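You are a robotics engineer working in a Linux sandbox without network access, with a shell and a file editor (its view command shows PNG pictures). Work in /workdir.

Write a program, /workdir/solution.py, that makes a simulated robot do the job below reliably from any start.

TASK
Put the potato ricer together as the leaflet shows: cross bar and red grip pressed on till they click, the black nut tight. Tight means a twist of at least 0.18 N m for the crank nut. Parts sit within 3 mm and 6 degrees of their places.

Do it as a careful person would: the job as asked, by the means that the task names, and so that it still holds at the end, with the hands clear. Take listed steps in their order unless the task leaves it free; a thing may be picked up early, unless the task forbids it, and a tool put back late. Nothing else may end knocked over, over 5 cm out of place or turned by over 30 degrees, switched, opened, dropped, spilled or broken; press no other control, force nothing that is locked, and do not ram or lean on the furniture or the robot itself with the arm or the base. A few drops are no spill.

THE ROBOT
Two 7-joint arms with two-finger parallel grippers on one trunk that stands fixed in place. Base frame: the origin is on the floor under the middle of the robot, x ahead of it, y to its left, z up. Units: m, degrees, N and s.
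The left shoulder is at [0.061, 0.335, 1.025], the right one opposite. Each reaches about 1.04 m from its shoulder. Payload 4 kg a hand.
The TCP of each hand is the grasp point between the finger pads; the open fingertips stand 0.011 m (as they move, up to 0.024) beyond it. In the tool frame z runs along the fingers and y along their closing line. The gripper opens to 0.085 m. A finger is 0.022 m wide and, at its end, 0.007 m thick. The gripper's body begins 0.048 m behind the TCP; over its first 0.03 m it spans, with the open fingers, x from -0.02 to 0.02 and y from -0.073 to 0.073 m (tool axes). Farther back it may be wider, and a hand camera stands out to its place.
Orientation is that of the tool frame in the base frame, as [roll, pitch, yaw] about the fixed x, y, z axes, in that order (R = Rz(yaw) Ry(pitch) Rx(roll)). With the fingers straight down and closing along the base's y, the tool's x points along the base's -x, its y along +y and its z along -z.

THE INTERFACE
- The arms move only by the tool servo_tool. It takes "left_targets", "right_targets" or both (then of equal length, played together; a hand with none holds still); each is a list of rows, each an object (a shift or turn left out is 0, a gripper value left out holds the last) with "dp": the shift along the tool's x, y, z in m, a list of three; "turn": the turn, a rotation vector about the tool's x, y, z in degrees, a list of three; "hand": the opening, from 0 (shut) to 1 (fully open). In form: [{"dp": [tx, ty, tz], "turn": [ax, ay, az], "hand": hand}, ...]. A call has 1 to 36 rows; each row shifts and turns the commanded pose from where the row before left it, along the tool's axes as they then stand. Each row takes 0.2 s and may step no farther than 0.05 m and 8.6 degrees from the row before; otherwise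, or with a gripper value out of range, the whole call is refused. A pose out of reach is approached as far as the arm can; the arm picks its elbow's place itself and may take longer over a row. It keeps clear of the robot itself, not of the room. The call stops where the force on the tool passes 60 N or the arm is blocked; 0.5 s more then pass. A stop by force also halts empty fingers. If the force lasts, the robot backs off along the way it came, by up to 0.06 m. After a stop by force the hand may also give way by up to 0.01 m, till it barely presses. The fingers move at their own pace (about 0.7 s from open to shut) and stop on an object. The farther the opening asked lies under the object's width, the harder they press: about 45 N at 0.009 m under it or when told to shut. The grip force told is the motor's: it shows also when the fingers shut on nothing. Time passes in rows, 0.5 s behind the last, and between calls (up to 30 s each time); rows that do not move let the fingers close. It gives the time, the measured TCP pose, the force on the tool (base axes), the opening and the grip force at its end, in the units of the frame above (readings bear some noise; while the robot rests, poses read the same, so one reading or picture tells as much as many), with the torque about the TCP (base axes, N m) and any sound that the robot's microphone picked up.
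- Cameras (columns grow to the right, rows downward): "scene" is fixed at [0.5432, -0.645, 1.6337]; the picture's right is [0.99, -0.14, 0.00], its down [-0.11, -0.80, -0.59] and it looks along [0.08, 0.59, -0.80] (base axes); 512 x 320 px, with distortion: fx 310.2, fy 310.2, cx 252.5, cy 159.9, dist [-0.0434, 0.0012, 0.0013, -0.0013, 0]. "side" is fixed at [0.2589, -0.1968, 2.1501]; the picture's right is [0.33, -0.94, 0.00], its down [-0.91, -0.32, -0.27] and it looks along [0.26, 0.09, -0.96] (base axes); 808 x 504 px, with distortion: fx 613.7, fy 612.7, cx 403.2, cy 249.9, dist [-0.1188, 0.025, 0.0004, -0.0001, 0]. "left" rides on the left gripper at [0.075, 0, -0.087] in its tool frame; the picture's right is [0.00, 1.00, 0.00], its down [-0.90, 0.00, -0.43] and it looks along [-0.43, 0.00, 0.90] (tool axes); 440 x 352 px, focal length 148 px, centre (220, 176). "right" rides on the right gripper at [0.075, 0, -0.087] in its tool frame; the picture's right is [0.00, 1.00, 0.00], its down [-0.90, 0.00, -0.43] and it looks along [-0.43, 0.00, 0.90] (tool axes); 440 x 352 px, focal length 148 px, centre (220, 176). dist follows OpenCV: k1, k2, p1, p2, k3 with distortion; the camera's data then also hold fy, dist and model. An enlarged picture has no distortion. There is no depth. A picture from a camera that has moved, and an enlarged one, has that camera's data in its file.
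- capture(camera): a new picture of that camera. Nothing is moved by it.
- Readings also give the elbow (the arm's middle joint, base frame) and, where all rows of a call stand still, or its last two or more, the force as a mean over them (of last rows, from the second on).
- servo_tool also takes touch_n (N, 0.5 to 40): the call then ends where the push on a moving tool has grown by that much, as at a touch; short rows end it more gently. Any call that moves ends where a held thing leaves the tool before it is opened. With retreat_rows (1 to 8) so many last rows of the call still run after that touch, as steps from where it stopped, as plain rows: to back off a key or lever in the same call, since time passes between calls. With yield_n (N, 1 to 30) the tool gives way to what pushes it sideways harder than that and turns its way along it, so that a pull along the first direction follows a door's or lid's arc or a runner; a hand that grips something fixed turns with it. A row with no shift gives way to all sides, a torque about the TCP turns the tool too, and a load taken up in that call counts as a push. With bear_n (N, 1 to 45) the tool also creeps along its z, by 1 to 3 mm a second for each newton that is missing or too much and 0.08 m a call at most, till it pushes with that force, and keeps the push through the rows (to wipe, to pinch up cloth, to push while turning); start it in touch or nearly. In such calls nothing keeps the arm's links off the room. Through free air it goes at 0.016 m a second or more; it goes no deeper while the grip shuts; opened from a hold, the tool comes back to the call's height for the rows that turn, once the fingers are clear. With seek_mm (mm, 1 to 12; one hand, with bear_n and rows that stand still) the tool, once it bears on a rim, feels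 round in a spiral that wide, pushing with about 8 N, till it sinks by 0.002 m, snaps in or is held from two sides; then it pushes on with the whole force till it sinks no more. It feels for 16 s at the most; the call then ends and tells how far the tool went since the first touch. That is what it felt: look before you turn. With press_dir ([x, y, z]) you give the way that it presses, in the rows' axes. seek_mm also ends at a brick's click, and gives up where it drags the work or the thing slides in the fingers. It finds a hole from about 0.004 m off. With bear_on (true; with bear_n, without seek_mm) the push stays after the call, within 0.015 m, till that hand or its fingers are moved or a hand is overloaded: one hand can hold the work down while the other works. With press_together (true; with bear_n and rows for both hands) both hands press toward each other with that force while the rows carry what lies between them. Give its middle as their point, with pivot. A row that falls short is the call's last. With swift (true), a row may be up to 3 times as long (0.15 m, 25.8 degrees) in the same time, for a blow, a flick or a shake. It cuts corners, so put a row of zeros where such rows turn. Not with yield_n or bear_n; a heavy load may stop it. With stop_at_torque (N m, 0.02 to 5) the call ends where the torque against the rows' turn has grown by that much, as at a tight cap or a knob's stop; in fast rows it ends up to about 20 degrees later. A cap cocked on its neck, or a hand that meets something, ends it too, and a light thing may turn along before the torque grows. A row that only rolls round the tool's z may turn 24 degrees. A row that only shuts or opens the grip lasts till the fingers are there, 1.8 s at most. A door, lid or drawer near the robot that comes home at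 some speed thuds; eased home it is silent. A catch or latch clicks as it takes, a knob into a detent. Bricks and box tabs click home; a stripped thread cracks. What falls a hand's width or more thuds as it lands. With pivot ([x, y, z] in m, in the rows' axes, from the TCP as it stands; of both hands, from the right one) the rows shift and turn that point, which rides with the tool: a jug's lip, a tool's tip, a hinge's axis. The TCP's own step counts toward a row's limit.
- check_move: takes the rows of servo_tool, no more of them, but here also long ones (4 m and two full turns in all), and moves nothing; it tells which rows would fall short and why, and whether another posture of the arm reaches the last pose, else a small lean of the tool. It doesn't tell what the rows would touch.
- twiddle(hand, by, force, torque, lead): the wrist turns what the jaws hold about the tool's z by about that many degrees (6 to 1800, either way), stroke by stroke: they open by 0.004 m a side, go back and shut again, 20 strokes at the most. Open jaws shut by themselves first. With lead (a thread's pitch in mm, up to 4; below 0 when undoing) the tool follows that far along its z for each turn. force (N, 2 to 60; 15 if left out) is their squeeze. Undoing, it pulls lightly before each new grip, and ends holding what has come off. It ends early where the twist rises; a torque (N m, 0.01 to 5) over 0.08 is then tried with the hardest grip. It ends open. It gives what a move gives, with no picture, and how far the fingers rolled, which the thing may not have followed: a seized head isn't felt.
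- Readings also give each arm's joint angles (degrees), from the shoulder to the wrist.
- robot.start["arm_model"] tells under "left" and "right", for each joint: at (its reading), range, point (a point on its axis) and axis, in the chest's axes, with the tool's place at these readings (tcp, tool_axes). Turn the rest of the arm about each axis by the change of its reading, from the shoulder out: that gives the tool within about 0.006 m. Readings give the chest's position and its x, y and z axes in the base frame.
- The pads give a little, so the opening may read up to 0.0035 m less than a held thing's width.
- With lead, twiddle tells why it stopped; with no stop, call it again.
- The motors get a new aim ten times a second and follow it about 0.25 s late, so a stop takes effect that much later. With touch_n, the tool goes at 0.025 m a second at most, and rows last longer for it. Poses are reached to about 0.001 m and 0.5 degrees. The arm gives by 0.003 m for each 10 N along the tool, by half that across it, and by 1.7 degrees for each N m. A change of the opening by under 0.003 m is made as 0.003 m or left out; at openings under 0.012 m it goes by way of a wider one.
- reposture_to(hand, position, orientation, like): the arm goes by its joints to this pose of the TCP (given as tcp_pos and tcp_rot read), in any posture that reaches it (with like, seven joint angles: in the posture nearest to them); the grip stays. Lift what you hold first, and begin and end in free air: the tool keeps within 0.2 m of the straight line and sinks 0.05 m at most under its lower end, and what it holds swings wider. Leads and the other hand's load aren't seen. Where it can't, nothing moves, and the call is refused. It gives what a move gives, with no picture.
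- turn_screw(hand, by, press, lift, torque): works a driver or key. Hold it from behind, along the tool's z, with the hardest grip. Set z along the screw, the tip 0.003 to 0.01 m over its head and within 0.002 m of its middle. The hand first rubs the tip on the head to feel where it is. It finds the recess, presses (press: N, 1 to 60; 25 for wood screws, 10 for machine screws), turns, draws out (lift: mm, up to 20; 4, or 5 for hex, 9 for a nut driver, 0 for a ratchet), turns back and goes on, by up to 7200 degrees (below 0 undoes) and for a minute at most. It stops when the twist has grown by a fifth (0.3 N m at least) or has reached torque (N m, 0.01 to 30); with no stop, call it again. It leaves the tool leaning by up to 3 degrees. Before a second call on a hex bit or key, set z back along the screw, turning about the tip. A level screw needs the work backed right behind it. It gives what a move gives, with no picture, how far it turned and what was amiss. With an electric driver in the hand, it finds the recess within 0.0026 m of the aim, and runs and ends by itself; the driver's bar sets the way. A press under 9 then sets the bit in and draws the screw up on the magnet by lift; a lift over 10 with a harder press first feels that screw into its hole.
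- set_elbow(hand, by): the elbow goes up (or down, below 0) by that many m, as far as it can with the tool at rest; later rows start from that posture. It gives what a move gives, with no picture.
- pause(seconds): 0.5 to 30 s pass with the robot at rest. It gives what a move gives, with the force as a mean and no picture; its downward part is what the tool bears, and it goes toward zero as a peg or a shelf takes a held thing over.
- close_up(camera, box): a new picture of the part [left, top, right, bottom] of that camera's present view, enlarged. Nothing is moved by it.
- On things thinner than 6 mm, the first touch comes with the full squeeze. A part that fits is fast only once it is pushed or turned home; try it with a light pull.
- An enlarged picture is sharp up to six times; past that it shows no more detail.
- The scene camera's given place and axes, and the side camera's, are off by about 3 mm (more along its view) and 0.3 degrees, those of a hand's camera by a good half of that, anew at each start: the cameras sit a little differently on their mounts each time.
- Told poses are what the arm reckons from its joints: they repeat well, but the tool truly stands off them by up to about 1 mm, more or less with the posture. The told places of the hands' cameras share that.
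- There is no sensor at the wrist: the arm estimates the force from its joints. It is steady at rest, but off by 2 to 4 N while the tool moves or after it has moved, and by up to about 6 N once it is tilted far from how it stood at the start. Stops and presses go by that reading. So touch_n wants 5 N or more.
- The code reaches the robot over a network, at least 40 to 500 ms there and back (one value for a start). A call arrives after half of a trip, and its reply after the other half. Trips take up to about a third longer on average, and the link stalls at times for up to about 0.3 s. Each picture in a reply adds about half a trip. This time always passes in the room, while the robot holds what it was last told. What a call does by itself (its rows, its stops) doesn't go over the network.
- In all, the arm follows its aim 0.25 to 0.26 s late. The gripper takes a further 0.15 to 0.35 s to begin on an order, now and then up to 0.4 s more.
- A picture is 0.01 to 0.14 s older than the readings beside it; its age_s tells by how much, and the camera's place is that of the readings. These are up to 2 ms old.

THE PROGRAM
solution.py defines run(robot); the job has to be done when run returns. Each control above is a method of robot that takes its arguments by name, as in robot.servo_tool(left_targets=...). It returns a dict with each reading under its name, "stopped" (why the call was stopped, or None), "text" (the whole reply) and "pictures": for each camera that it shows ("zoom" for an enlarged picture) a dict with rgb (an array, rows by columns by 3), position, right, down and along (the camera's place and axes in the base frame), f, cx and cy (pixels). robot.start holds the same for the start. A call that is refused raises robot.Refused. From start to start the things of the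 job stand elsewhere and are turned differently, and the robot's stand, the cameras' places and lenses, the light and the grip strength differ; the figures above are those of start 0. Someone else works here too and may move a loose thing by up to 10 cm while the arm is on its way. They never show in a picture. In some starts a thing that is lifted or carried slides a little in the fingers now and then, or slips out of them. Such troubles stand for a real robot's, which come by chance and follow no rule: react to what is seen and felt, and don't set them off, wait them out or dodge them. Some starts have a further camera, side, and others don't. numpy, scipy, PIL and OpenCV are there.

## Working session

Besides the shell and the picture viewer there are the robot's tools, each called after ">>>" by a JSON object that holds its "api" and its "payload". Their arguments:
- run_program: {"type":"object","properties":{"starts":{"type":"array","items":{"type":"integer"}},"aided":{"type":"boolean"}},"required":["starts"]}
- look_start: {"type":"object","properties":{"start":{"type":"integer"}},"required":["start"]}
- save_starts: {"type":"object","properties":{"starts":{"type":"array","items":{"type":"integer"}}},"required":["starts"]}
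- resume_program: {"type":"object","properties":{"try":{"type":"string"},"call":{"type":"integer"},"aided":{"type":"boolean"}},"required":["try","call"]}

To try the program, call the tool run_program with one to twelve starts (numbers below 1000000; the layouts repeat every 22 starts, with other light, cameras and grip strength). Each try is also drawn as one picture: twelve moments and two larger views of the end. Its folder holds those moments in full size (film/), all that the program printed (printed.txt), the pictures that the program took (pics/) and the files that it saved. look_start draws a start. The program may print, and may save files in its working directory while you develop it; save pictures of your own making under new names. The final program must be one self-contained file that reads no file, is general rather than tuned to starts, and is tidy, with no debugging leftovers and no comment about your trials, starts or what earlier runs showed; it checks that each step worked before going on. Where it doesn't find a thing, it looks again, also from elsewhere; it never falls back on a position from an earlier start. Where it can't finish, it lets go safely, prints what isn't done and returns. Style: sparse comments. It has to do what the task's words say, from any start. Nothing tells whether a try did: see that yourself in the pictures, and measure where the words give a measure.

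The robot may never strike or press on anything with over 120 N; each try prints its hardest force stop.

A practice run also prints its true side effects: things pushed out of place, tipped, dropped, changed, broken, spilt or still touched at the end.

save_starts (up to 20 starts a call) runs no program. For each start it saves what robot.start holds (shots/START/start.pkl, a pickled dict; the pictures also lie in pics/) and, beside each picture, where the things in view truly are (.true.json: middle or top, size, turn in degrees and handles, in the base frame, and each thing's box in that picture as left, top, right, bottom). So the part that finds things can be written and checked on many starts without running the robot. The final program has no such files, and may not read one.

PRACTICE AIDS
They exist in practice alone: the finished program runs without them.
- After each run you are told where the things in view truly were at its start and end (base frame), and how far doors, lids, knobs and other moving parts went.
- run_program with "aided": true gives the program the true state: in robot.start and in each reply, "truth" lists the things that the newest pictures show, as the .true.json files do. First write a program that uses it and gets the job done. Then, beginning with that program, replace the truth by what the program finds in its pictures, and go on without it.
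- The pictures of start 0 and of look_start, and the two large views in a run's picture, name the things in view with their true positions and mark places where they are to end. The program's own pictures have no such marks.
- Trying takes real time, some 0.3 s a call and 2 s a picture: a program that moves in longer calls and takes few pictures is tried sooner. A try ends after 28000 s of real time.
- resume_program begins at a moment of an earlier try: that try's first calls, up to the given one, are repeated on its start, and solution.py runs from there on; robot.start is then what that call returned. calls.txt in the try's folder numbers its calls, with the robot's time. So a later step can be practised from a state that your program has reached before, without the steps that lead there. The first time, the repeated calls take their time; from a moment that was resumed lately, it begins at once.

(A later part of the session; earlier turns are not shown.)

```bash
cd /workdir && grep -n "STEP 4" -A60 runs/046_start64/log.txt | cut -c1-260 | head -120
```

```text
79:[209|170] STEP 4 None
80-[212|173]    aligned [-0.41  0.    0.25] 0.16deg
81-[214|174]    feel True f [1.2 1.7 1.8] [ 0.6628 -0.0114  0.8842]
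82-[215|175]    bear 22 {} f [-4.3  5.7 21. ] [ 0.6633 -0.0119  0.8836]
83-[217|176]    * heard: snap
84-[217|176]    bear 32 {} f [-10.5   7.5  32.2] [ 0.6624 -0.0116  0.8826]
85-[218|177]    * stopped in row 1 (left hand): the held thing left the tool; the commanded pose is now the measured one
86-[220|178] !! Trying again: something slipped out of the left hand. [ 20.  58. -17.  46.   8.  71.  44.] [-12.   5.  -9.  99.  -0.  54.   3.]
87-[224|183] truth {'arm': ([0.745, 0.406, 0.754], -177.0, 0), 'nut': ([0.618, -0.362, 0.749], 151.0, 0), 'grip': ([0.733, 0.294, 0.753], 179.0, 85)}
88-[224|183] survey 4 {'bowl': ([0.662, -0.006], -84, 0), 'crank': ([0.778, 0.408], -177, 0), 'grip': ([0.752, 0.294], 0, 83), 'nut': ([0.617, -0.362], 6, 0)}
89-[224|183] STEP 5 crank
90-[224|187] truth {'arm': ([0.745, 0.406, 0.754], -177.0, 0), 'nut': ([0.618, -0.362, 0.749], 151.0, 0), 'grip': ([0.733, 0.294, 0.753], 179.0, 85)}
91-[224|187] survey 4 {'bowl': ([0.662, -0.006], -84, 0), 'crank': ([0.778, 0.408], -176, 0), 'grip': ([0.752, 0.293], 0, 83), 'nut': ([0.618, -0.36], 0, 0)}
92-[224|188]   ident left crank [(0.45), (0.45), (0.34), (0.34)] 0.45 seen 1.00 err [-1.  -0.6  0. ] yaw 0.5 tilt 0.0/0 z [0.74, 0.768]
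93-[224|188] plan crank left cost 0.1 FINAL [0.778 0.407 0.768] [ 4. 10.  0.] -> [ 0.662 -0.007  0.859] [-15.  10.   0.] slide [0. 0.]
94-[230|191]   ident left crank [(0.46), (0.46), (0.29), (0.29)] 0.46 seen 1.00 err [-1.7 -0.8  0. ] yaw 0.2 tilt 0.0/0 z [0.74, 0.768]
95-[230|192]   inspect crank 0.43 seen 0.68 err [-1.8 -0.9  0. ] yaw 0.6 tilt 0.0/0 z [0.74, 0.768]
96-[236|197]   held crank 0.44 gain 0.12 gap 0.0221 d [-2.1  0.1  5.3] rot 2.8 | nominal err [-1.8 -0.9  0. ] yaw 0.6 tilt 0.0/0 z [0.74, 0.768]
97-[242|200]   bowl moved 2.6 score 0.47 err [-2.1 -1.4] yaw 0.2 tilt 0.0/0 z [0.74, 0.844]
98-[242|201]   sight paddle 0.31 seen 1.00 d [-0.   0.6] err [-0.6  0.9  0.5] yaw 179.7 tilt 0.0/0 z [0.773, 0.882]
99-[242|202]   held crank 0.43 gain 0.01 gap 0.0221 d [-1.7  0.1  4.4] rot 2.3 | nominal err [-1.5  0.6 -0. ] yaw 0.5 tilt 0.2/0 z [0.894, 0.922]
100-[244|203]    aligned [-0.34 -0.33  0.  ] 0.15deg
101-[246|204]    feel False f [0.3 2.3 4.9] h -0.4
102-[246|205]   held crank 0.39 gain 0.03 gap 0.0221 d [-2.1  0.1  3.4] rot -1.6 | nominal err [-1.8 -0.3 -0.5] yaw 0.6 tilt 0.2/0 z [0.858, 0.887]
103-[248|206]    bear 8 {} f [0.  2.1 6.8] h -0.4
104-[251|210] STEP 6 nut
105-[256|216] truth {'arm': ([0.628, 0.002, 0.87], 165.0, 5), 'nut': ([0.618, -0.362, 0.749], 151.0, 0), 'grip': ([0.733, 0.294, 0.753], 179.0, 85)}
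106-[256|216] survey 4 {'bowl': ([0.66, -0.009], -84, 0), 'grip': ([0.752, 0.294], 0, 83), 'nut': ([0.617, -0.361], 6, 0)}
107-[256|217]   ident right nut [(0.44), (0.44), (0.27), (0.23)] 0.44 seen 1.00 err [-1.2  0.5  0. ] yaw -136.6 tilt 0.0/0 z [0.74, 0.758]
108-[256|217] plan nut right cost 0.1 FINAL [ 0.616 -0.361  0.768] [ 0. 10.  0.] -> [ 0.662 -0.007  0.877] [31. 10.  0.] slide [0. 0.]
109-[260|220]   ident right nut [(0.49), (0.49), (0.18), (0.17)] 0.49 seen 1.00 err [-0.9  0.3  0. ] yaw -136.1 tilt 0.0/0 z [0.74, 0.758]
110-[260|221]   inspect nut 0.46 seen 1.00 err [-0.9  0.2  0. ] yaw -136.1 tilt 0.0/0 z [0.74, 0.758]
111-[268|227]   held nut 0.35 gain 0.09 gap 0.0296 d [-0.6  0.   1.5] rot -0.2 | nominal err [-0.9 -0.2  0. ] yaw -136.1 tilt 0.0/0 z [0.74, 0.758]
112-[273|230]   bowl moved 1.3 score 0.46 err [-2.3 -1. ] yaw 0.2 tilt 0.0/0 z [0.74, 0.844]
113-[273|231]   sight paddle 0.29 seen 0.40 d [ 0.7 -0.1] err [-1.1  0.7  0.5] yaw -179.0 tilt 0.0/0 z [0.773, 0.882]
114-[273|232]   held nut 0.34 gain 0.03 gap 0.0296 d [-1.5 -0.1  1.7] rot -0.7 | nominal err [-0.2  0.6  0. ] yaw -133.1 tilt 0.1/0 z [0.894, 0.912]
115-[277|236]    aligned [-0.58 -0.3  -0.6 ] 0.39deg
116-[278|237]    feel False f [-0.5 -2.3  5. ] h -0.4
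117-[278|238]   held nut 0.29 gain 0.01 gap 0.0296 d [-1.4 -0.1  1.6] rot -0.5 | nominal err [-0.8 -0.5 -0.4] yaw -132.6 tilt 0.1/0 z [0.876, 0.895]
118-[280|239]    bear 8 {} f [-0.1 -2.1  7.3] h -0.5
119-[284|244] STEP 7 None
120-[284|244] pair left -136
121-[294|249]   bowl moved 0.9 score 0.48 err [-1.1 -1.6] yaw 0.6 tilt 0.0/0 z [0.74, 0.844]
122-[294|250]   crank 0.46 0.44 ends [(0.47), (0.46), (0.23), (0.15)] err [ 2.  -1.7  3. ] yaw -0.2 tilt 0.0/5 z [0.852, 0.888]
123-[294|250]   nut left 0.34 err [-1.1 -0.5 -0. ] yaw -136.1 tilt 0.0/0 z [0.877, 0.895] crank 164.8 err [ 2.  -1.7  3. ] yaw -0.2 tilt 0.0/5 z [0.852, 0.888]
124-[294|250] pair left -136
125-[316|266]   stroke wound -81 [-0.01] post after [0.1 0.  0.2] [ 0.1 -0.9 10.5] c-p 0 n-p 164 c-b -112 n [ 0.662 -0.006] 0.876 tilt 5
126-[329|272]   stroke wound 129 [-0.02] post after [0.5 0.1 0.1] [ 0.4  0.2 10.6] c-p 0 n-p -46 c-b -113 n [ 0.662 -0.006] 0.875 tilt 5
127-[342|278]   stroke wound 339 [-0.04] post after [ 0.  -0.7  0.4] [ 1.4 -0.2  8.1] c-p 0 n-p 106 c-b -115 n [ 0.662 -0.006] 0.875 tilt 5
128-[354|284]   stroke wound 549 [-0.] post after [0.1 0.2 0. ] [-0.1 -1.9  8.9] c-p 0 n-p -102 c-b -116 n [ 0.662 -0.006] 0.874 tilt 5
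129-[367|290]   stroke wound 759 [-0.01] post after [ 0.2  0.2 -0.2] [ 0.7 -0.4  9. ] c-p 0 n-p 50 c-b -118 n [ 0.662 -0.006] 0.874 tilt 5
130-[380|296]   stroke wound 969 [-0.01] post after [0.  0.  0.1] [ 1.9 -0.1 10. ] c-p 0 n-p -158 c-b -120 n [ 0.662 -0.006] 0.873 tilt 5
131-[393|302]   stroke wound 1179 [-0.02] post after [0.4 0.1 0.2] [0.6 2.3 9.8] c-p 0 n-p -8 c-b -121 n [ 0.662 -0.006] 0.872 tilt 5
132-[406|308]   stroke wound 1389 [-0.04] post after [ 0.5 -0.2 -0.1] [-1.8 -1.2  8.8] c-p 0 n-p 143 c-b -122 n [ 0.662 -0.006] 0.872 tilt 5
133-[420|315]   stroke wound 1599 [-0.] post after [ 0.   0.1 -0.2] [ 0.4 -1.4  9.3] c-p -1 n-p -64 c-b -126 n [ 0.661 -0.006] 0.871 tilt 3
134-[433|322]   stroke wound 1809 [-0.02] post after [0.2 0.  0. ] [-0.2  1.4  9.6] c-p -2 n-p 90 c-b -131 n [ 0.662 -0.006] 0.871 tilt 1
135-[445|327]    swing w2000 -110 t0 twist 0.00 [ 0.   0.  -0.1] tq -0.14 f [1.9 0.3 9.3] c-p -2 n-p 20 c-b 90 n [ 0.662 -0.007] 0.871 tilt 0
136-[446|328]    swing w2019 -110 t0 twist 0.01 [-0.1  0.   0. ] tq -0.19 f [ 2.8 -0.1  0.7] c-p -2 n-p 20 c-b 90 n [ 0.661 -0.007] 0.87 tilt 0
137-[447|329]   stroke wound 2019 [0.01 0.  ] post after [-0.1 -0.1  0. ] [1.9 0.3 9.3] c-p -2 n-p 20 c-b 90 n [ 0.662 -0.006] 0.871 tilt 0
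138-[455|333]    swing w2019 70 t0 twist 0.00 [0.  0.1 0.1] tq -0.04 f [ 0.8  0.9 10.7] c-p -2 n-p 19 c-b 61 n [ 0.662 -0.006] 0.871 tilt 0
139-[457|334]    swing w2049 40 t0 twist 0.01 [0.  0.2 0. ] tq -0.13 f [ 0.5  0.3 10.2] c-p -2 n-p 19 c-b 31 n [ 0.662 -0.007] 0.87 tilt 0
```

```bash
cd /workdir && wc -l dev/src/* && cat dev/src/60_job.py
```

```text
  103 dev/src/10_geom.py
  230 dev/src/20_models.py
  148 dev/src/30_fit.py
  164 dev/src/35_survey.py
  237 dev/src/40_hand.py
  231 dev/src/50_plan.py
  724 dev/src/60_job.py
 1837 total

# ---------------------------------------------------------------- the job

LOOKOUTS = ((0.72, 0.36), (0.55, 0.10), (0.58, 0.56), (0.74, 0.14))
FEET = (30, 150, 270)
TIGHT = 0.26
RUN_DOWN = 2000
DRAW_UP = 180
PRESS = 0.008


class Job:
    def __init__(self, robot):
        self.rig = Rig(robot)
        self.hands = self.rig.hands
        self.places, self.fitted, self.leaflet, self.table_room = {}, [], None, None
        self.barred, self.doubted, self.shown = [], [], None
        self.clicks_before = self.wound = self.free_until = 0

    # ------------------------------------------------------------ looking

    def things(self, *without):
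        held = [hand.held[0] for hand in self.hands if hand.held]
        found = [(MODELS[name], T) for name, T in self.places.items() if name not in (*without, *held)]
        return found + ([self.leaflet] if self.leaflet else [])

    def rests(self, name):
        return RESTS[name] + AFTER_A_FALL.get(name, []) * (name in self.rig.fallen)

    def beside(self, hand):
        other = self.rig.other(hand)
        return [(hand_model(5 * round(other.gap * 200)), other.tool)]

    def wide_views(self, hand):
        width, height = hand.lens.size
        return [hand.picture([x * width, 0.057 * height, (x + 0.568) * width, 0.625 * height]) for x in (0.216, 0.216 * (1 + hand.side))]

    def begin(self):
        for hand in self.hands:
            if not hand.can([hand.home]):
                hand.aim[3] += 360 * hand.side
            if hand.gap < 0.084:
                hand.jaws(FULL_GAP)
        waiting = self.hands
        for forward in (0.19, 0.12, 0.23):
            self.rig.move_both([shifted(hand.home, (forward, 0, 0)) for hand in self.hands])
            waiting = [hand for hand in waiting if not hand.calibrate()]
            if not waiting:
                break
        self.rig.move_both([hand.home for hand in self.hands])
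        for hand in self.hands:
            hand.restore_posture()

    def park(self, hand, *needed):
        """Takes a hand to its rest, or aside if the other one needs to get to poses near that."""
        goal = hand.aside if any(hand.side * T[1, 3] > 0.14 for T in needed) else hand.home
        if hand.miss(goal)[0] > 0.01 or hand.miss(goal)[1] > 5:
            self.travel(hand, goal)
            if goal is hand.home and not hand.held:
                hand.restore_posture()

    def innermost_first(self):
        return sorted(self.hands, key=lambda hand: hand.side * hand.tool[1, 3])

    def survey(self, wanted):
        """Finds the bowl and the loose parts, from more and more places until the wanted one has shown."""
        views = []
        for hand in self.innermost_first():
            self.park(hand)
        for hand in self.hands:
            views += self.wide_views(hand)
        for lookout, hand in [(None, None), *itertools.product(LOOKOUTS, self.hands)]:
            if hand:
                self.travel(hand, pose((lookout[0], lookout[1] * hand.side, 1.08), tool_axes(0, 22)))
                views += self.wide_views(hand)
            seen = wanted in self.interpret(views) and (wanted == 'bowl' or self.confirm(wanted))
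            if hand:
                self.park(hand)
            if seen:
                return
        raise Trouble(f'the {NAMES[wanted]} is nowhere to be seen')

    def confirm(self, name):
        """Checks a find in an enlarged picture of the camera that sees it best."""
        points = apply(self.places[name], MODELS[name].skin[::20])

        def merit(hand):
            eye = apply(hand.tool, hand.mount)
            return (1.2 - hand.hidden(hand.tool, points, self.things(name)).mean()) / norm(points[0] - eye)

        fit = self.identify(max(self.hands, key=merit), name)
        if fit:
            self.places[name] = fit.T
        return bool(fit)

    def interpret(self, views):
        survey = Survey(views)
        bowl = survey.bowl()
        if bowl is None:
            return []
        known = self.places.get('bowl', bowl)
        self.bowl_is_at(at_axis(bowl, known) if norm(bowl[:3, 3] - known[:3, 3]) < 0.005 else bowl)
        found = ['bowl', *self.fitted]
        for name in found:
            survey.strike(MODELS[name], self.places[name])
        self.leaflet, self.table_room = survey.leaflet() or self.leaflet, survey.inside
        if self.leaflet:
            survey.strike(*self.leaflet)
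        for name in RESTS:
            if name not in found and all(not hand.held or hand.held[0] != name for hand in self.hands):
                T = survey.part(name, self.rests(name), [p for n, p in self.doubted if n == name])
                self.places.pop(name, None)
                if T is not None:
                    self.places[name] = T
                    survey.strike(MODELS[name], T)
                    found.append(name)
        return found

    def bowl_is_at(self, T):
        for name in self.fitted:
            self.places[name] = T @ inverse(self.places['bowl']) @ self.places[name]
        self.places['bowl'] = T

    def vantage(self, hand, tool, model, T, others, also=None):
        """A pose level with tool from which the camera sees a thing well and nearly from above, and also some points."""
        obstacles, middle = self.obstacles(hand), apply(T, model.middle)
        ahead, over, options = unit(yaw_of(tool)), at(middle - apply(tool, hand.mount), 0), []
        shifts = [over + x * ahead + y * np.cross(UP, ahead) for x in (-0.05, -0.025, 0, 0.025, 0.05) for y in (0, -0.035, 0.035)]
        for shift in shifts + [0 * over, 0.5 * over]:
            there = shifted(tool, shift)
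            eye = apply(there, hand.mount)
            points = apply(T, model.outline(T, eye, 0.02 if model.radius > 0.04 else 0.008)[0])
            hidden = hand.hidden(there, points, others).mean() + (0 if also is None else 0.3 * hand.hidden(there, also, []).mean())
            slant = norm((eye - middle)[:2]) / (eye - middle)[2]
            options.append((6 * hidden + 3 * slant ** 2 + 3 * norm(shift) + 0.3 * float(hand.strain(there)), there))
        for cost, there in sorted(options, key=lambda o: o[0]):
            if cost < np.inf and self.room(hand, obstacles, there) > 0.008:
                return there
        return tool

    def fit_loose(self, views, name, T, reach, turn):
        turns = [(UP, turn)] if PARTS[name].period or name == 'nut' or lies(T) else []
        model = LYING[name] if name in LYING and lies(T) else MODELS[name]
        return Fit(views, model, T, level(reach), turns, self.things(name))

    def identify(self, hand, name):
        """The fit of a loose part near its known place, however it lies; None if it isn't there."""
        model, T = MODELS[name], self.places[name]
        middle = apply(T, model.middle)
        view = hand.look(middle, model.radius + 0.025)
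        survey = Survey([view])
        for thing in self.things(name):
            survey.strike(*thing)
        guesses = [T] + [found[0][1] for found in survey.candidates(name, self.rests(name)) if found]
        guesses += [turned(G, apply(G, model.middle), UP, 180) for G in guesses if name == 'crank' or lies(G)]
        fits = [self.fit_loose([view], name, G, 0.008, 15) for G in guesses if name != 'spring' or G[:3, 2] @ T[:3, 2] > -0.1]
        rates = [fit.score + 0.5 * survey.match(name, fit.T)[0] - 0.03 * (fit is not fits[0])
                 - (upside_down(fit.T) and not shows_hole(view, fit.T)) for fit in fits]
        fit = fits[int(np.argmax(rates))]
        if max(rates) > 0.47 and fit.score > 0.2:
            return fit
        self.doubted.append((name, middle))
        return None

    def inspect(self, hand, name, focus):
        """The pose of a loose part from close by, most exact around the focus."""
        model, T, fit = MODELS[name], self.places[name], self.identify(hand, name)
        if not fit:
            raise Trouble(f'the {NAMES[name]} is not where it was')
        same = model.radius > 0.04 and apart(fit.T, T)[1] < 20
        focus = apply(fit.T @ inverse(T), focus) if same else apply(fit.T, model.middle)
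        return self.fit_loose(fit.views + [hand.look(focus, 0.03)], name, fit.T, 0.002, 3).T

    def track_bowl(self, hand):
        """Looks at the bowl and tells how far it has moved."""
        T = self.places['bowl']
        view = hand.look(apply(T, (0, 0, 0.1)), 0.11)
        others = [(MODELS[name], self.places[name]) for name in self.fitted] + self.beside(hand)
        handle_shows = view.shows(apply(T, HANDLE_LINE), others).mean() > 0.4
        fit = Fit([view], MODELS['bowl'], T, level(0.012), [(UP, 5)] * bool(handle_shows), others, pivot=T[:3, 3])
        found = fit.T
        if fit.score < 0.3:
            found = Survey([hand.picture([0, 0, *hand.lens.size])]).bowl()
            if found is None:
                raise Trouble('the bowl is not where it was')
        self.bowl_is_at(found)
        return norm(found[:3, 3] - T[:3, 3]), view

    def target(self, name):
        """The model and the name of what a part goes onto."""
        under = {'disc': 'bowl', 'paddle': 'disc', 'grip': 'crank'}.get(name, 'paddle')
        return {'bowl': RIM_MODEL, 'paddle': SHAFT_MODEL}.get(under, MODELS[under]), under

    def sight(self, hand, name, tool):
        """Takes the hand to where it sees the place of a part, and measures that place."""
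        model, under = self.target(name)
        for _ in range(3):
            others = [(MODELS[n], self.places[n]) for n in self.fitted if n != under]
            before = self.places['bowl']
            seen = PIN_MODEL if name == 'grip' else model
            self.travel(hand, self.vantage(hand, tool, seen, self.places[under], others))
            moved, view = self.track_bowl(hand)
            if moved < 0.015:
                break
            tool = shifted(tool, self.places['bowl'][:3, 3] - before[:3, 3])
        others = [(MODELS[n], self.places[n]) for n in self.fitted if n != under]
        if name == 'crank':
            self.places[under] = Fit([view], MODELS[under], self.places[under], level(0.002), [(UP, 90)], others).T
        if name == 'grip':
            self.find_crank(hand, view)
            T = self.places[under]
            fit = Fit([hand.look(apply(T, (CRANK_RADIUS, 0, 0.02)), 0.02), view], model, T, level(0.003), [(UP, 3)], others)
        elif name == 'paddle':
            T = at_axis(self.places[under], self.places['bowl'])
            fit = Fit([hand.look(apply(T, (0, 0, 0.015)), 0.02), view], model, T, level(0.004))
        elif name != 'disc':
            fit = self.shaft_from(hand, others)
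        else:
            return
        if fit.score < 0.12:
            raise Trouble(f'the {NAMES[under]} is not in its place')
        self.places[under] = fit.T

    def shaft_from(self, hand, others):
        """The fit of the shaft's tip, which is told from its shadow by the topmost part around it."""
        top, T = self.fitted[-1], at_axis(self.places['paddle'], self.places['bowl'])
        view = hand.look(apply(T, (0, 0, 0.1)), 0.02)
        start = at_axis(self.places[top], T)
        around = Fit([view], MODELS[top], start, level(0.005), [(UP, 3)] * bool(PARTS[top].period), pivot=start[:3, 3])
        return Fit([view], SHAFT_MODEL, at_axis(T, around.T), level(0.0015), [(UP, 3)], others)

    def crank_from(self, view):
        """The pose of the crank, which may have turned any way, and a score. Its tip tells it from the cross bar."""
        hub, others = self.places['crank'][:3, 3], [(MODELS['nut'], self.places['nut'])]
        tip, offset = (MODELS['grip'], pose((CRANK_RADIUS, 0, 0.004))) if 'grip' in self.fitted else (PIN_MODEL, np.eye(4))
        found = []
        for yaw in range(0, 360, 30):
            end = Fit([view], tip, upright(hub, yaw) @ offset, [(unit(yaw), 0.003), (UP, 0.003)], [(UP, 16)], others, hub, 0)
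            whole = Fit([view], MODELS['crank'], upright(hub, yaw_of(end.T)), level(0.002), [(UP, 2)], others, hub)
            found.append((end.score * min(1, end.seen / 0.6) * (whole.score + 0.1), end, whole))
        _, end, whole = max(found, key=lambda f: f[0])
        return whole.T, end.score

    def find_crank(self, hand, view):
        T, score = self.crank_from(view)
        if score < 0.3:
            self.travel(hand, self.vantage(hand, hand.aimed(), RIM_MODEL, self.places['bowl'], []))
            T, score = max((T, score), self.crank_from(self.track_bowl(hand)[1]), key=lambda found: found[1])
        if score < 0.22:
            raise Trouble('the end of the crank is not to be seen')
        self.crank_is_at(T)

    def held_pose(self, hand, G):
        """Where the held part shows in the tool frame, searched from G, and how much better that fits."""
        model, sag, T = MODELS[hand.held[0]], PARTS[hand.held[0]].sag, hand.tool @ G
        pads = apply(hand.tool, (0, 0, 0.015))
        view = hand.look((apply(T, model.middle) + pads) / 2, min(model.radius + 0.008, 0.06))
        in_bowl = norm((pads - self.places['bowl'][:3, 3])[:2]) < 0.08
        view.blockers[-1:] = self.things(*['bowl'] * bool(in_bowl))
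        x, y, z = hand.tool[:3, :3].T
        still = Fit([view], model, T, [(x, 0.0003), (y, 0.0003), (z, 0.0003)], [(y, 0.3)], pivot=pads)
        ahead, starts = np.cross(y, UP), [T]
        if sag:
            starts.append(Fit([view], model, shifted(T, -sag / 2 * UP), [(UP, 0.7 * sag), (ahead, 0.003)], [(UP, 8)], pivot=pads, stiffness=0).T)
        fits = [Fit([view], model, S, [(ahead, 0.003), (y, 0.0008), (UP, 0.008)], [(y, 12)], pivot=pads, stiffness=0.05) for S in starts]
        fit = max(fits, key=lambda f: f.score + 0.06 * (f is fits[0]))
        return (inverse(hand.tool) @ fit.T, fit.score - still.score) if fit.score > 0.2 and fit.seen > 0.25 else (G, 0)

    # ------------------------------------------------------------ moving

    def obstacles(self, hand):
        return Obstacles(self.things() + self.beside(hand))

    def room(self, hand, obstacles, tool, gap=0.0):
        room = obstacles.room(tool, max(gap, hand.gap))
        if hand.held:
            name, T = hand.held[0], tool @ hand.held[1]
            slid = (obstacles.part_room(name, shifted(T, -sag * UP)) for sag in np.arange(0, PARTS[name].sag + 0.001, 0.02))
            room = min(room, *slid, apply(T, MODELS[name].corners)[:, 2].min() - TABLE)
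        return room

    def travel(self, hand, goal, gap=None, within=0.002):
        """Goes to a pose by the lowest route that is clear, and above all loose parts if it is long."""
        obstacles, here = self.obstacles(hand), hand.aimed()
        ends = [self.room(hand, obstacles, T, gap or 0) for T in (here, goal)]
        tops = [apply(T, MODELS[n].corners)[:, 2].max() for n, T in self.places.items()
                if n not in ('bowl', *self.fitted) and not (hand.held and hand.held[0] == n)]
< truncated lines 297-443 >
...(free)
                if height() > part.slack:
                    hand.feel(-(height() + 0.005) * UP, 9)
                if height() > before - 0.0015:
                    break
            if height() < part.slack:
                self.follow_slide(hand)
            if height() < part.slack:
                drag = at((hand.tool - tool)[:3, 3], 0)
                self.bowl_is_at(shifted(self.places['bowl'], drag))
                return shifted(goal, drag), free
            hand.move(shifted(hand.aimed(), (lift - height()) * UP), within=0.004)
        raise Trouble(f'the {NAMES[name]} does not go on')

    def press_home(self, name):
        """Presses on the top of the bar's hub or of the grip with the fingertips until it clicks."""
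        if self.rig.clicks > self.clicks_before:
            return
        gap, height = 0.015 if name == 'bar' else 0.0, MODELS[name].corners[:, 2].max()

        def on_top(heading, tilt):
            return pinch(self.places[name][:3, 3], self.places[name][2, 3] + height, heading, tilt, gap, corner=0.009)

        _, hand, heading, tilt = min(((h.strain(shifted(on_top(a, t), 0.03 * UP)) + (t / 12) ** 2 + sum(h.miss(on_top(a, t)) * np.array([10, 0.02])), h, a, t)
                                      for h in self.hands for a in HEADINGS for t in TILTS), key=lambda o: o[0])
        self.park(self.rig.other(hand))
        if hand.miss(on_top(heading, tilt))[0] > 0.1:
            self.sight(hand, name, shifted(on_top(heading, tilt), 0.045 * UP))
            self.places[name] = self.seat(name, yaw_of(self.places[name]))
        tool = on_top(heading, tilt)
        self.travel(hand, shifted(tool, 0.033 * UP), gap)
        hand.move(shifted(tool, 0.006 * UP), within=0.0007)
        free = hand.force
        hand.feel(-0.012 * UP)
        for force in (22, 32, 40, 45):
            if self.rig.clicks == self.clicks_before:
                hand.bear(force, 6)
        if self.rig.clicks == self.clicks_before:
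            hand.feel(-0.003 * UP, 9)
        hand.ease(free)
        hand.move(shifted(tool, 0.033 * UP), within=0.004)
        if self.rig.clicks == self.clicks_before:
            raise Trouble(f'the {NAMES[name]} does not click')

    def put_on(self, name):
        for _ in range(5):
            move, final = self.reach_for(name)
            hand = move.hand
            self.take(name, move)
            if final:
                self.clicks_before = self.rig.clicks
                T, free = self.insert(hand, move.goal)
                hand.bear(18 if name in ('bar', 'grip') else 8)
                hand.ease(free)
                self.fitted.append(name)
                self.let_go(hand, name, T)
                return
            self.set_down(hand, move.goal)
        raise Trouble(f'the {NAMES[name]} cannot be brought into a handy pose')

    # ------------------------------------------------------------ the nut

    def on_nut(self, heading, tilt):
        return pinch(self.places['nut'][:3, 3], TIGHT_NUT + 0.0025, heading, tilt, PARTS['nut'].width)

    def post(self, direction):
        """The pose in which shut fingers stand in the way of the crank's pin."""
        return pinch(self.places['nut'][:3, 3] + 0.066 * unit(direction), PARTS['crank'].seat + 0.0105, direction + 180, 62, 0, corner=0.009)

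    def sweep(self, hand, obstacles):
        """The tilt and the range of headings in which a hand turns the nut best, with a merit."""
        best = (-np.inf, 0, 0, 0)
        facing = bearing(self.places['nut'][:3, 3] - hand.shoulder)
        for tilt in (0, 7, 14, 21, 28, 35):
            run = []
            for heading in facing + np.arange(-130, 131, 10):
                tool = self.on_nut(heading, tilt)
                fine = hand.strain(shifted(tool, 0.01 * UP)) < 3 and obstacles.room(tool, 0.045) > 0.012
                run = run + [heading] if fine else []
                if run:
                    best = max(best, (min(run[-1] - run[0], 200) - tilt, tilt, run[0], run[-1]))
        return best

    def around_nut(self, *extra):
        axis = self.places['nut'][:2, 3]
        return Obstacles(self.things('crank') + list(extra), lambda p: (norm(p[:, :2] - axis) > 0.05) & (p[:, 2] > 0.85))

    def turning_pair(self, hands):
        """The hand that turns the nut, and the direction in which the other one stops the crank."""
        options, around = [], Obstacles(self.things('crank'))
        for hand in hands:
            other = self.rig.other(hand)
            for offset in (-15, 0, 15, 30, 45, 60):
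                direction = bearing(other.shoulder - self.places['nut'][:3, 3]) - offset * other.side
                tool, ahead = self.post(direction), (yaw_of(self.places['crank']) - direction) % 360
                if 25 < ahead < 335 and other.strain(tool) < 3 and around.room(tool, 0) > 0.008:
                    merit = self.sweep(hand, self.around_nut((hand_model(0), tool)))[0]
                    options.append((merit - 0.3 * abs(offset - 25) - 2 * max(70 - ahead, 0), hand, direction))
        merit, hand, direction = max(options, key=lambda o: o[0], default=(-np.inf, None, None))
        if merit == -np.inf:
            raise Trouble('the hands cannot both get at the crank')
        return hand, direction

    def over_nut(self, hand):
        """Measures the nut and the crank with a hand's own camera."""
        _, tilt, low, high = self.sweep(hand, self.around_nut(*self.beside(hand)))
        tool = hand.pulled_in(shifted(self.on_nut((low + high) / 2, tilt), 0.045 * UP))
        end = apply(self.places['crank'], ring(12, 20, x=72) / 1000)
        hand.jaws(0.045)
        self.travel(hand, self.vantage(hand, tool, MODELS['nut'], self.places['nut'], [], end))
        _, view = self.track_bowl(hand)
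        T = self.places['nut']
        fit = Fit([hand.look(apply(T, (0, 0, 0.015)), 0.025)], MODELS['nut'], T, level(0.004), [(UP, 15)], stiffness=0.005)
        if fit.score < 0.2:
            raise Trouble('the nut is not on its stud')
        self.places['nut'] = fit.T
        self.crank_is_at(upright(at(fit.T[:3, 3], PARTS['crank'].seat), yaw_of(self.places['crank'])))
        self.find_crank(hand, view)

    def crank_is_at(self, T):
        if 'grip' in self.fitted:
            self.places['grip'] = T @ inverse(self.places['crank']) @ self.places['grip']
        self.places['crank'] = T

    def down_to_nut(self, hand, heading, tilt):
        self.travel(hand, hand.pulled_in(shifted(self.on_nut(heading, tilt), 0.035 * UP)), 0.045)
        hand.move(shifted(self.on_nut(heading, tilt), 0.022 * UP), within=0.001)
        if hand.feel(-0.022 * UP, 10) and hand.miss(self.on_nut(heading, tilt))[0] > 0.004:
            raise Trouble('the fingers touched something above the nut')

    def swing(self, hand, heading, tilt, pace=8.0, press=0.0):
        """Turns the hand about the nut by at most pace degrees a row, aiming lower than the nut by press."""
        count = int(np.ceil(abs(heading - hand.aim[3]) / pace))
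        poses = [self.on_nut(h, tilt) for h in np.linspace(hand.aim[3], heading, count + 1)]
        poses = [shifted(T, press * (T[:3, 2] - UP) / 2) for T in poses]
        hand.follow(poses, turn=pace + 0.5, **({'swift': True} if pace > 8 else {}))

    def swing_limit(self, hand, heading, tilt):
        """How far toward a heading the arm can turn about the nut in its present posture."""
        ends = np.linspace(heading, hand.aim[3], 2 + int(abs(heading - hand.aim[3]) / 12))
        return next((end for end in ends if hand.can([self.on_nut(h, tilt) for h in np.linspace(hand.aim[3], end, 5)])), hand.aim[3])

    def grasp_nut(self, hand):
        hand.jaws(0)
        if not 0.024 < hand.gap < 0.033:
            hand.jaws(0.045)
            raise Trouble('the fingers missed the nut')

    def tighten(self):
        """One hand turns the nut while the other stops the crank; the push on that hand measures the twist."""
        hand, _ = self.turning_pair(self.hands)
        stop = self.rig.other(hand)
        self.park(stop)
        self.over_nut(hand)
        _, direction = self.turning_pair([hand])
        post, back = self.post(direction), 0.05 * unit(direction) + 0.03 * UP
        _, tilt, low, high = self.sweep(hand, self.around_nut((hand_model(0), post)))
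        self.down_to_nut(hand, (low + high) / 2, tilt)
        self.travel(stop, shifted(post, back), 0)
        stop.move(post, within=0.001)
        low, high = (self.swing_limit(hand, end, tilt) for end in (low, high))
        self.wound = self.free_until = self.wound - (yaw_of(self.places['crank']) - direction - 10) % 360
        self.crank_is_at(upright(self.places['crank'][:3, 3], direction + 10))
        if high - low < 30:
            raise Trouble(f'the {hand.name} hand has no room to turn the nut')
        limit, twists = max(self.wound, RUN_DOWN) + 900, [0]
        while (min(twists) < TIGHT or self.wound < self.free_until + DRAW_UP) and self.wound < limit:
            twists = self.stroke(hand, stop, tilt, low, high, unit(direction - 80), twists[-1])
        stop.move(shifted(post, back))
        self.withdraw(hand, 'nut')
        self.places['nut'][2, 3] = TIGHT_NUT
        self.park(stop)
        if np.median(twists) < 0.2:
            raise Trouble('the nut does not get tight')

    def stroke(self, hand, stop, tilt, low, high, tangent, twist):
        """Turns the nut through the sweep, or until the twist is high, and gives the twists on the way.

        While the nut runs free, the hand presses on it: that brakes the paddle, so the crank gets clamped
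        square on its drive. The nut may drag as it seats, so only a stroke that is hard from its start shows it tight.
        """
        self.swing(hand, high, tilt, 23)
        hand.move(self.on_nut(high, tilt), within=0.001)
        free, twists, press = stop.force, [], PRESS * (twist < 0.2)
        self.grasp_nut(hand)
        while hand.aim[3] > low + 5 and max(twists, default=0) < TIGHT + 0.07:
            step = min(max(RUN_DOWN - self.wound, 30) if twist < 0.12 else 20, hand.aim[3] - low)
            self.swing(hand, hand.aim[3] - step, tilt, 8 if step <= 30 else 16 if tilt else 23, press)
            self.wound, twist = self.wound + step, (stop.force - free) @ tangent * CRANK_RADIUS
            twists.append(twist)
            if twist < 0.12 and self.wound - step < max(self.free_until + 1, RUN_DOWN):
                self.free_until = self.wound
        if press:
            self.swing(hand, hand.aim[3], tilt)
        hand.jaws(0.042)
        return twists

    def turn_crank(self, yaws, within):
        """Turns the crank by its tight nut to the nearest of the yaws."""
        hand = max(self.hands, key=lambda h: self.sweep(h, self.around_nut())[0] - 100 * norm((h.tool - self.places['nut'])[:3, 3]))
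        self.park(self.rig.other(hand))
        for _ in range(6):
            self.over_nut(hand)
            angle = min((wrap(yaw - yaw_of(self.places['crank'])) for yaw in yaws), key=abs)
            if abs(angle) < within:
                return
            _, tilt, low, high = self.sweep(hand, self.around_nut(*self.beside(hand)))
            angle = np.clip(angle, low - high, high - low)
            self.down_to_nut(hand, (low + high - angle) / 2, tilt)
            angle = self.swing_limit(hand, hand.aim[3] + angle, tilt) - hand.aim[3]
            self.grasp_nut(hand)
            self.swing(hand, hand.aim[3] + angle, tilt)
            hand.jaws(0.042)
            self.crank_is_at(turned(self.places['crank'], self.places['crank'][:3, 3], UP, angle))
            self.withdraw(hand, 'nut')
        raise Trouble('the crank does not turn to its place')

    def crank_over_foot(self):
        """Pressing on the crank's pin tips the bowl unless the pin is above a foot."""
        yaws = [yaw_of(self.places['bowl']) + foot for foot in FEET]
        self.turn_crank([yaw for yaw in yaws if abs(wrap(yaw - 180)) < 125], 12)

    # ------------------------------------------------------------ the whole

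    def make_safe(self):
        """Puts down what is held and takes the hands out of the way."""
        for hand in self.innermost_first():
            hand.sync()
            if hand.held:
                self.follow_slide(hand)
                name, T = hand.held[0], hand.tool @ hand.held[1]
                spots = self.planner(name).spots(self.table_room, T[:3, 3])
                goals = [upright(spot, yaw) @ resting(name, R) for spot in spots for yaw in HEADINGS for R in (self.places[name][:3, :3], STANDING)]
                self.set_down(hand, min(goals, key=lambda G: hand.strain(G @ inverse(hand.held[1])) + apart(G, T)[1] / 20 + 5 * apart(G, T)[0]))
            elif hand.gap < 0.035 and hand.miss(hand.home)[0] > 0.01:
                hand.jaws(hand.gap + 0.013)
            self.park(hand)

    @staticmethod
    def lower_and_leave(hand):
        if hand.held:
            hand.feel((TABLE - hand.tool[2, 3]) * UP, 6)
            hand.held = None
        hand.jaws(hand.gap + 0.013)
        hand.move(hand.pulled_in(shifted(hand.aimed(), max(1.0 - hand.tool[2, 3], 0.01) * UP)), within=0.01)

    def steps(self):
        steps = []
        for name in PARTS:
            steps.append((f'put on the {NAMES[name]}', name, functools.partial(self.put_on, name)))
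            if name in ('bar', 'grip'):
                steps.append((f'press the {NAMES[name]} home', None, functools.partial(self.press_home, name)))
            if name == 'nut':
                steps += [('tighten the nut', None, self.tighten), ('turn the crank over a foot', None, self.crank_over_foot)]
        return steps + [('turn the crank away from the handle', 'bowl', lambda: self.turn_crank([yaw_of(self.places['bowl'])], 2))]

    def attempt(self, name, action):
        self.barred, trouble = [], None
        for attempt in range(10):
            try:
                if trouble:
                    print(f'Trying again: {trouble}.')
                    self.make_safe()
                if trouble or name or any(hand.flipped() for hand in self.hands):
                    self.survey(name or 'bowl')
                return action()
            except SETBACKS as error:
                trouble = error
        raise trouble

    def run(self):
        steps = self.steps()
        try:
            self.begin()
            while steps:
                self.attempt(*steps[0][1:])
                steps.pop(0)
            print('The potato ricer is put together.')
        except SETBACKS as trouble:
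            print(f"Gave up, since {trouble}. Not done: {', '.join(step[0] for step in steps)}.")
        try:
            self.make_safe()
        except SETBACKS as trouble:
            print(f'The hands are not back at rest: {trouble}.')
            for hand in self.hands:
                with contextlib.suppress(Trouble):
                    self.lower_and_leave(hand)


def run(robot):
    Job(robot).run()
```

```bash
cd /workdir && cat dev/src/40_hand.py
```

```text
# ---------------------------------------------------------------- the hands

class Trouble(Exception):
    """A step didn't work; it may be tried anew after a fresh look."""


# The libraries raise the others at a picture that shows too little to work on.
SETBACKS = (Trouble, ValueError, RuntimeError, cv2.error)
REACH = 0.728
WRIST = 0.3095
FULL_GAP = 0.085
POSTURE = [0, 5, 0, 100, 0, 54, 0]


class Hand:
    def __init__(self, rig, name):
        self.rig, self.name, self.side = rig, name, 1 if name == 'left' else -1
        start = rig.robot.start
        self.shoulder = np.array(start['chest position']) + np.array([0.061, 0.335 * self.side, 0]) @ np.array(start['chest axes'])
        self.read(start)
        self.lens = View(start['pictures'][name])
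        self.lens_axes = self.lens.axes @ self.tool[:3, :3]
        self.mount = apply(inverse(self.tool), self.lens.eye)
        self.aim = np.r_[self.tool[:3, 3], tool_angles(self.tool[:3, :3], -90 * self.side)]
        self.held = None
        self.home = pose((0.51, 0.35 * self.side, 1.08), tool_axes(0, 22))
        self.aside = pose((0.45, 0.62 * self.side, 1.10), tool_axes(35 * self.side, 22))

    def read(self, reply):
        if self.name + '_tcp_pos' in reply:
            self.tool = pose(reply[self.name + '_tcp_pos'], Rotation.from_euler('xyz', reply[self.name + '_tcp_rot'], degrees=True).as_matrix())
            self.force = np.array(reply[self.name + '_wrist_force'], float)
            self.gap = reply[self.name + '_finger_gap']
            self.joints = np.array(reply[self.name + '_joint angles'], float)

    def strain(self, poses):
        """A cost for tool poses that grows toward the limits of the arm and is infinite beyond them."""
        arm = poses[..., :3, 3] - WRIST * poses[..., :3, 2] - self.shoulder
        length = norm(arm)
        swing = np.abs(wrap(np.degrees(np.arctan2(poses[..., 1, 0], poses[..., 0, 0]) - np.arctan2(arm[..., 1], arm[..., 0]))))
        across = np.maximum(-self.side * poses[..., 1, 3] - 0.15, 0)
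        cost = (np.maximum(length - 0.67, 0) / 0.035) ** 2 + (swing / 130) ** 2 + (across / 0.2) ** 2
        return np.where((length < REACH) & (length > 0.33) & (swing < 150), cost, np.inf)

    def pulled_in(self, T):
        arm = T[:3, 3] - WRIST * T[:3, 2] - self.shoulder
        excess = norm(arm[:2]) - np.sqrt(max((REACH - 0.003) ** 2 - arm[2] ** 2, 0.01))
        return shifted(T, -max(excess, 0) * unit(bearing(arm)))

    def coordinates(self, T):
        return np.r_[T[:3, 3], tool_angles(T[:3, :3], bearing(T[:3, 3] - WRIST * T[:3, 2] - self.shoulder))]

    def course(self, poses, step=0.04, turn=8.0, count=1):
        """The coordinates along straight legs from the present aim through the poses."""
        points = [self.aim]
        for T in poses:
            a, b = points[-1], self.coordinates(T)
            n = int(np.ceil(max(norm(b[:3] - a[:3]) / step, norm(b[3:] - a[3:]) / turn, count)))
            points += list(np.linspace(a, b, n + 1)[1:])
        return points

    @staticmethod
    def rows(course):
        rows = []
        for a, b in zip(course, course[1:]):
            back = tool_axes(*a[3:]).T
            rows.append({'dp': (back @ (b[:3] - a[:3])).tolist(),
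                         'turn': Rotation.from_matrix(back @ tool_axes(*b[3:])).as_rotvec(degrees=True).tolist()})
        return rows

    def can(self, poses):
        rows = self.rows(self.course(poses, 0.3, 45))[:36]
        try:
            return 'fall short' not in self.rig.robot.check_move(**{self.name + '_targets': rows})['text']
        except self.rig.robot.Refused:
            return True

    def sync(self):
        self.aim = self.coordinates(self.tool)

    def flipped(self):
        return self.joints[5] < 0

    def restore_posture(self):
        """At rest, takes the arm to the posture that is farthest from its limits if it has drifted far from that."""
        drift = np.abs(self.joints - POSTURE)
        if self.joints[1] < 0 or drift.max() > 100 or drift[3:].max() > 40:
            orientation = Rotation.from_matrix(self.home[:3, :3]).as_euler('xyz', degrees=True)
            with contextlib.suppress(self.rig.robot.Refused):
                self.rig.read(self.rig.robot.reposture_to(hand=self.name, position=self.home[:3, 3].tolist(),
                                                          orientation=orientation.tolist(), like=POSTURE))
                self.sync()

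    def play(self, rows, **options):
        """Runs rows and tells why they stopped. Only a stop that the options ask for is no trouble."""
        stopped = None
        for k in range(0, len(rows), 36):
            stopped = self.rig.servo({self.name + '_targets': rows[k:k + 36], **options})
            if stopped:
                break
        if stopped or 'bear_n' in options:
            self.sync()
        if stopped and 'left the tool' in stopped:
            what = 'the ' + NAMES[self.held[0]] if self.held else 'something'
            self.rig.fallen.update(self.held[:1] if self.held else ())
            self.held = None
            for _ in range(3):
                self.rig.servo({self.name + '_targets': [{'hand': 0.6}, {}, {}]})
                if self.gap > 0.045:
                    break
            self.sync()
            raise Trouble(f'{what} slipped out of the {self.name} hand')
        if stopped and not set(options) - {'swift'}:
            raise Trouble(f'the {self.name} hand met something on its way')
        return stopped

    def follow(self, poses, gap=None, step=0.04, turn=8.0, rest=0, **options):
        course = self.course(poses, step, turn)
        rows = self.rows(course) + [{} for _ in range(rest)]
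        if gap is not None:
            rows[0]['hand'] = float(np.clip(gap / FULL_GAP, 0, 1))
        self.aim = course[-1]
        return self.play(rows, **options)

    def miss(self, T):
        return apart(T, self.tool)

    def move(self, *poses, gap=None, within=0.002):
        """Moves through free air and corrects until the measured pose is the last one."""
        self.follow(poses, gap, step=0.03 if self.held else 0.045)
        for _ in range(3):
            distance, angle = self.miss(poses[-1])
            if distance < within and angle < 0.3 + 200 * within:
                return
            if distance > 0.03:
                break
            self.sync()
            self.follow(poses[-1:])
        if self.miss(poses[-1])[0] > max(within, 0.004):
            self.sync()
            raise Trouble(f'the {self.name} hand fell short of its pose')

    def aimed(self):
        return pose(self.aim[:3], tool_axes(*self.aim[3:]))

    def feel(self, shift, force=7):
        """Moves on slowly and tells whether it touched something."""
        return bool(self.follow([shifted(self.aimed(), shift)], step=0.004, touch_n=force))

    def bear(self, force, rows=4, **options):
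        return self.play([{} for _ in range(rows)], bear_n=force, press_dir=(-self.tool[2, :3]).tolist(), **options)

    def ease(self, free):
        """Rises until the push on the tool is back at its reading in free air."""
        for _ in range(3):
            push = self.force[2] - free[2]
            if push < 5:
                break
            self.follow([shifted(self.aimed(), UP * push * 0.00022)])
        self.sync()

    def jaws(self, gap):
        self.play([{'hand': float(np.clip(gap / FULL_GAP, 0, 1))}])

    def blockers(self, tool):
        held = [(MODELS[self.held[0]], tool @ self.held[1])] if self.held else []
        return [(hand_model(round(self.gap * 1000), 11), tool)] + held

    def hidden(self, tool, points, things):
        """Which points the camera would not see with the tool in a pose."""
        eye = apply(tool, self.mount)
        local = (points - eye) @ (self.lens_axes @ tool[:3, :3].T).T
        hidden = (np.abs(local[:, :2]) > [1.4, 1.1] * local[:, 2:]).any(1)
        for model, T in self.blockers(tool) + things:
            hidden |= model.hides(T, points, eye)
        return hidden

    def picture(self, box):
        reply = self.rig.robot.close_up(camera=self.name, box=[float(v) for v in box])
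        self.rig.read(reply)
        return View(reply['pictures']['zoom'], apply(self.tool, self.mount), self.blockers(self.tool))

    def look(self, point, radius):
        """An enlarged picture of the surroundings of a point."""
        local = self.lens_axes @ (apply(inverse(self.tool), point) - self.mount)
        size, depth = self.lens.size, max(local[2], 0.02)
        half = np.clip(self.lens.f * radius * norm(local) / depth ** 2, size[1] / 12, size[1] / 2) * size / size[1]
        centre = np.clip(self.lens.centre + self.lens.f * local[:2] / depth, half, size - half)
        return self.picture([*(centre - half), *(centre + half)])

    def calibrate(self):
        """Finds where the camera sits from the edges of the open fingers."""
        view = self.look(apply(self.tool, (0, 0, -0.005)), 0.043)
        view.blockers = []
        fit = Fit([view], pad_model(self.gap), self.tool, [(axis, 0.007) for axis in self.tool[:3, :3].T], stiffness=0.005)
        if fit.score > 0.35:
            self.mount = self.mount - apply(inverse(self.tool), fit.T[:3, 3])
        return fit.score > 0.35


class Rig:
    def __init__(self, robot):
        self.robot, self.clicks, self.fallen = robot, 0, set()
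        self.hands = [Hand(self, 'left'), Hand(self, 'right')]

    def other(self, hand):
        return self.hands[hand is self.hands[0]]

    def read(self, reply):
        for hand in self.hands:
            hand.read(reply)
        heard = ' '.join(line for line in reply['text'].splitlines() if line.startswith('heard'))
        self.clicks += 'snap' in heard or 'click' in heard

    def servo(self, arguments):
        try:
            reply = self.robot.servo_tool(**arguments)
        except self.robot.Refused as refusal:
            for hand in self.hands:
                hand.sync()
            raise Trouble(f'a move was refused: {refusal}')
        self.read(reply)
        return reply['stopped']

    def move_both(self, poses):
        count = max(len(hand.course([T])) for hand, T in zip(self.hands, poses))
        courses = [hand.course([T], count=count) for hand, T in zip(self.hands, poses)]
        for k in range(0, count, 36):
            stopped = self.servo({hand.name + '_targets': hand.rows(course[k:k + 37]) for hand, course in zip(self.hands, courses)})
            for hand, course in zip(self.hands, courses):
                hand.aim = course[min(k + 36, count)]
                if stopped:
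                    hand.sync()
            if stopped:
                raise Trouble('the hands were stopped on their way')
```

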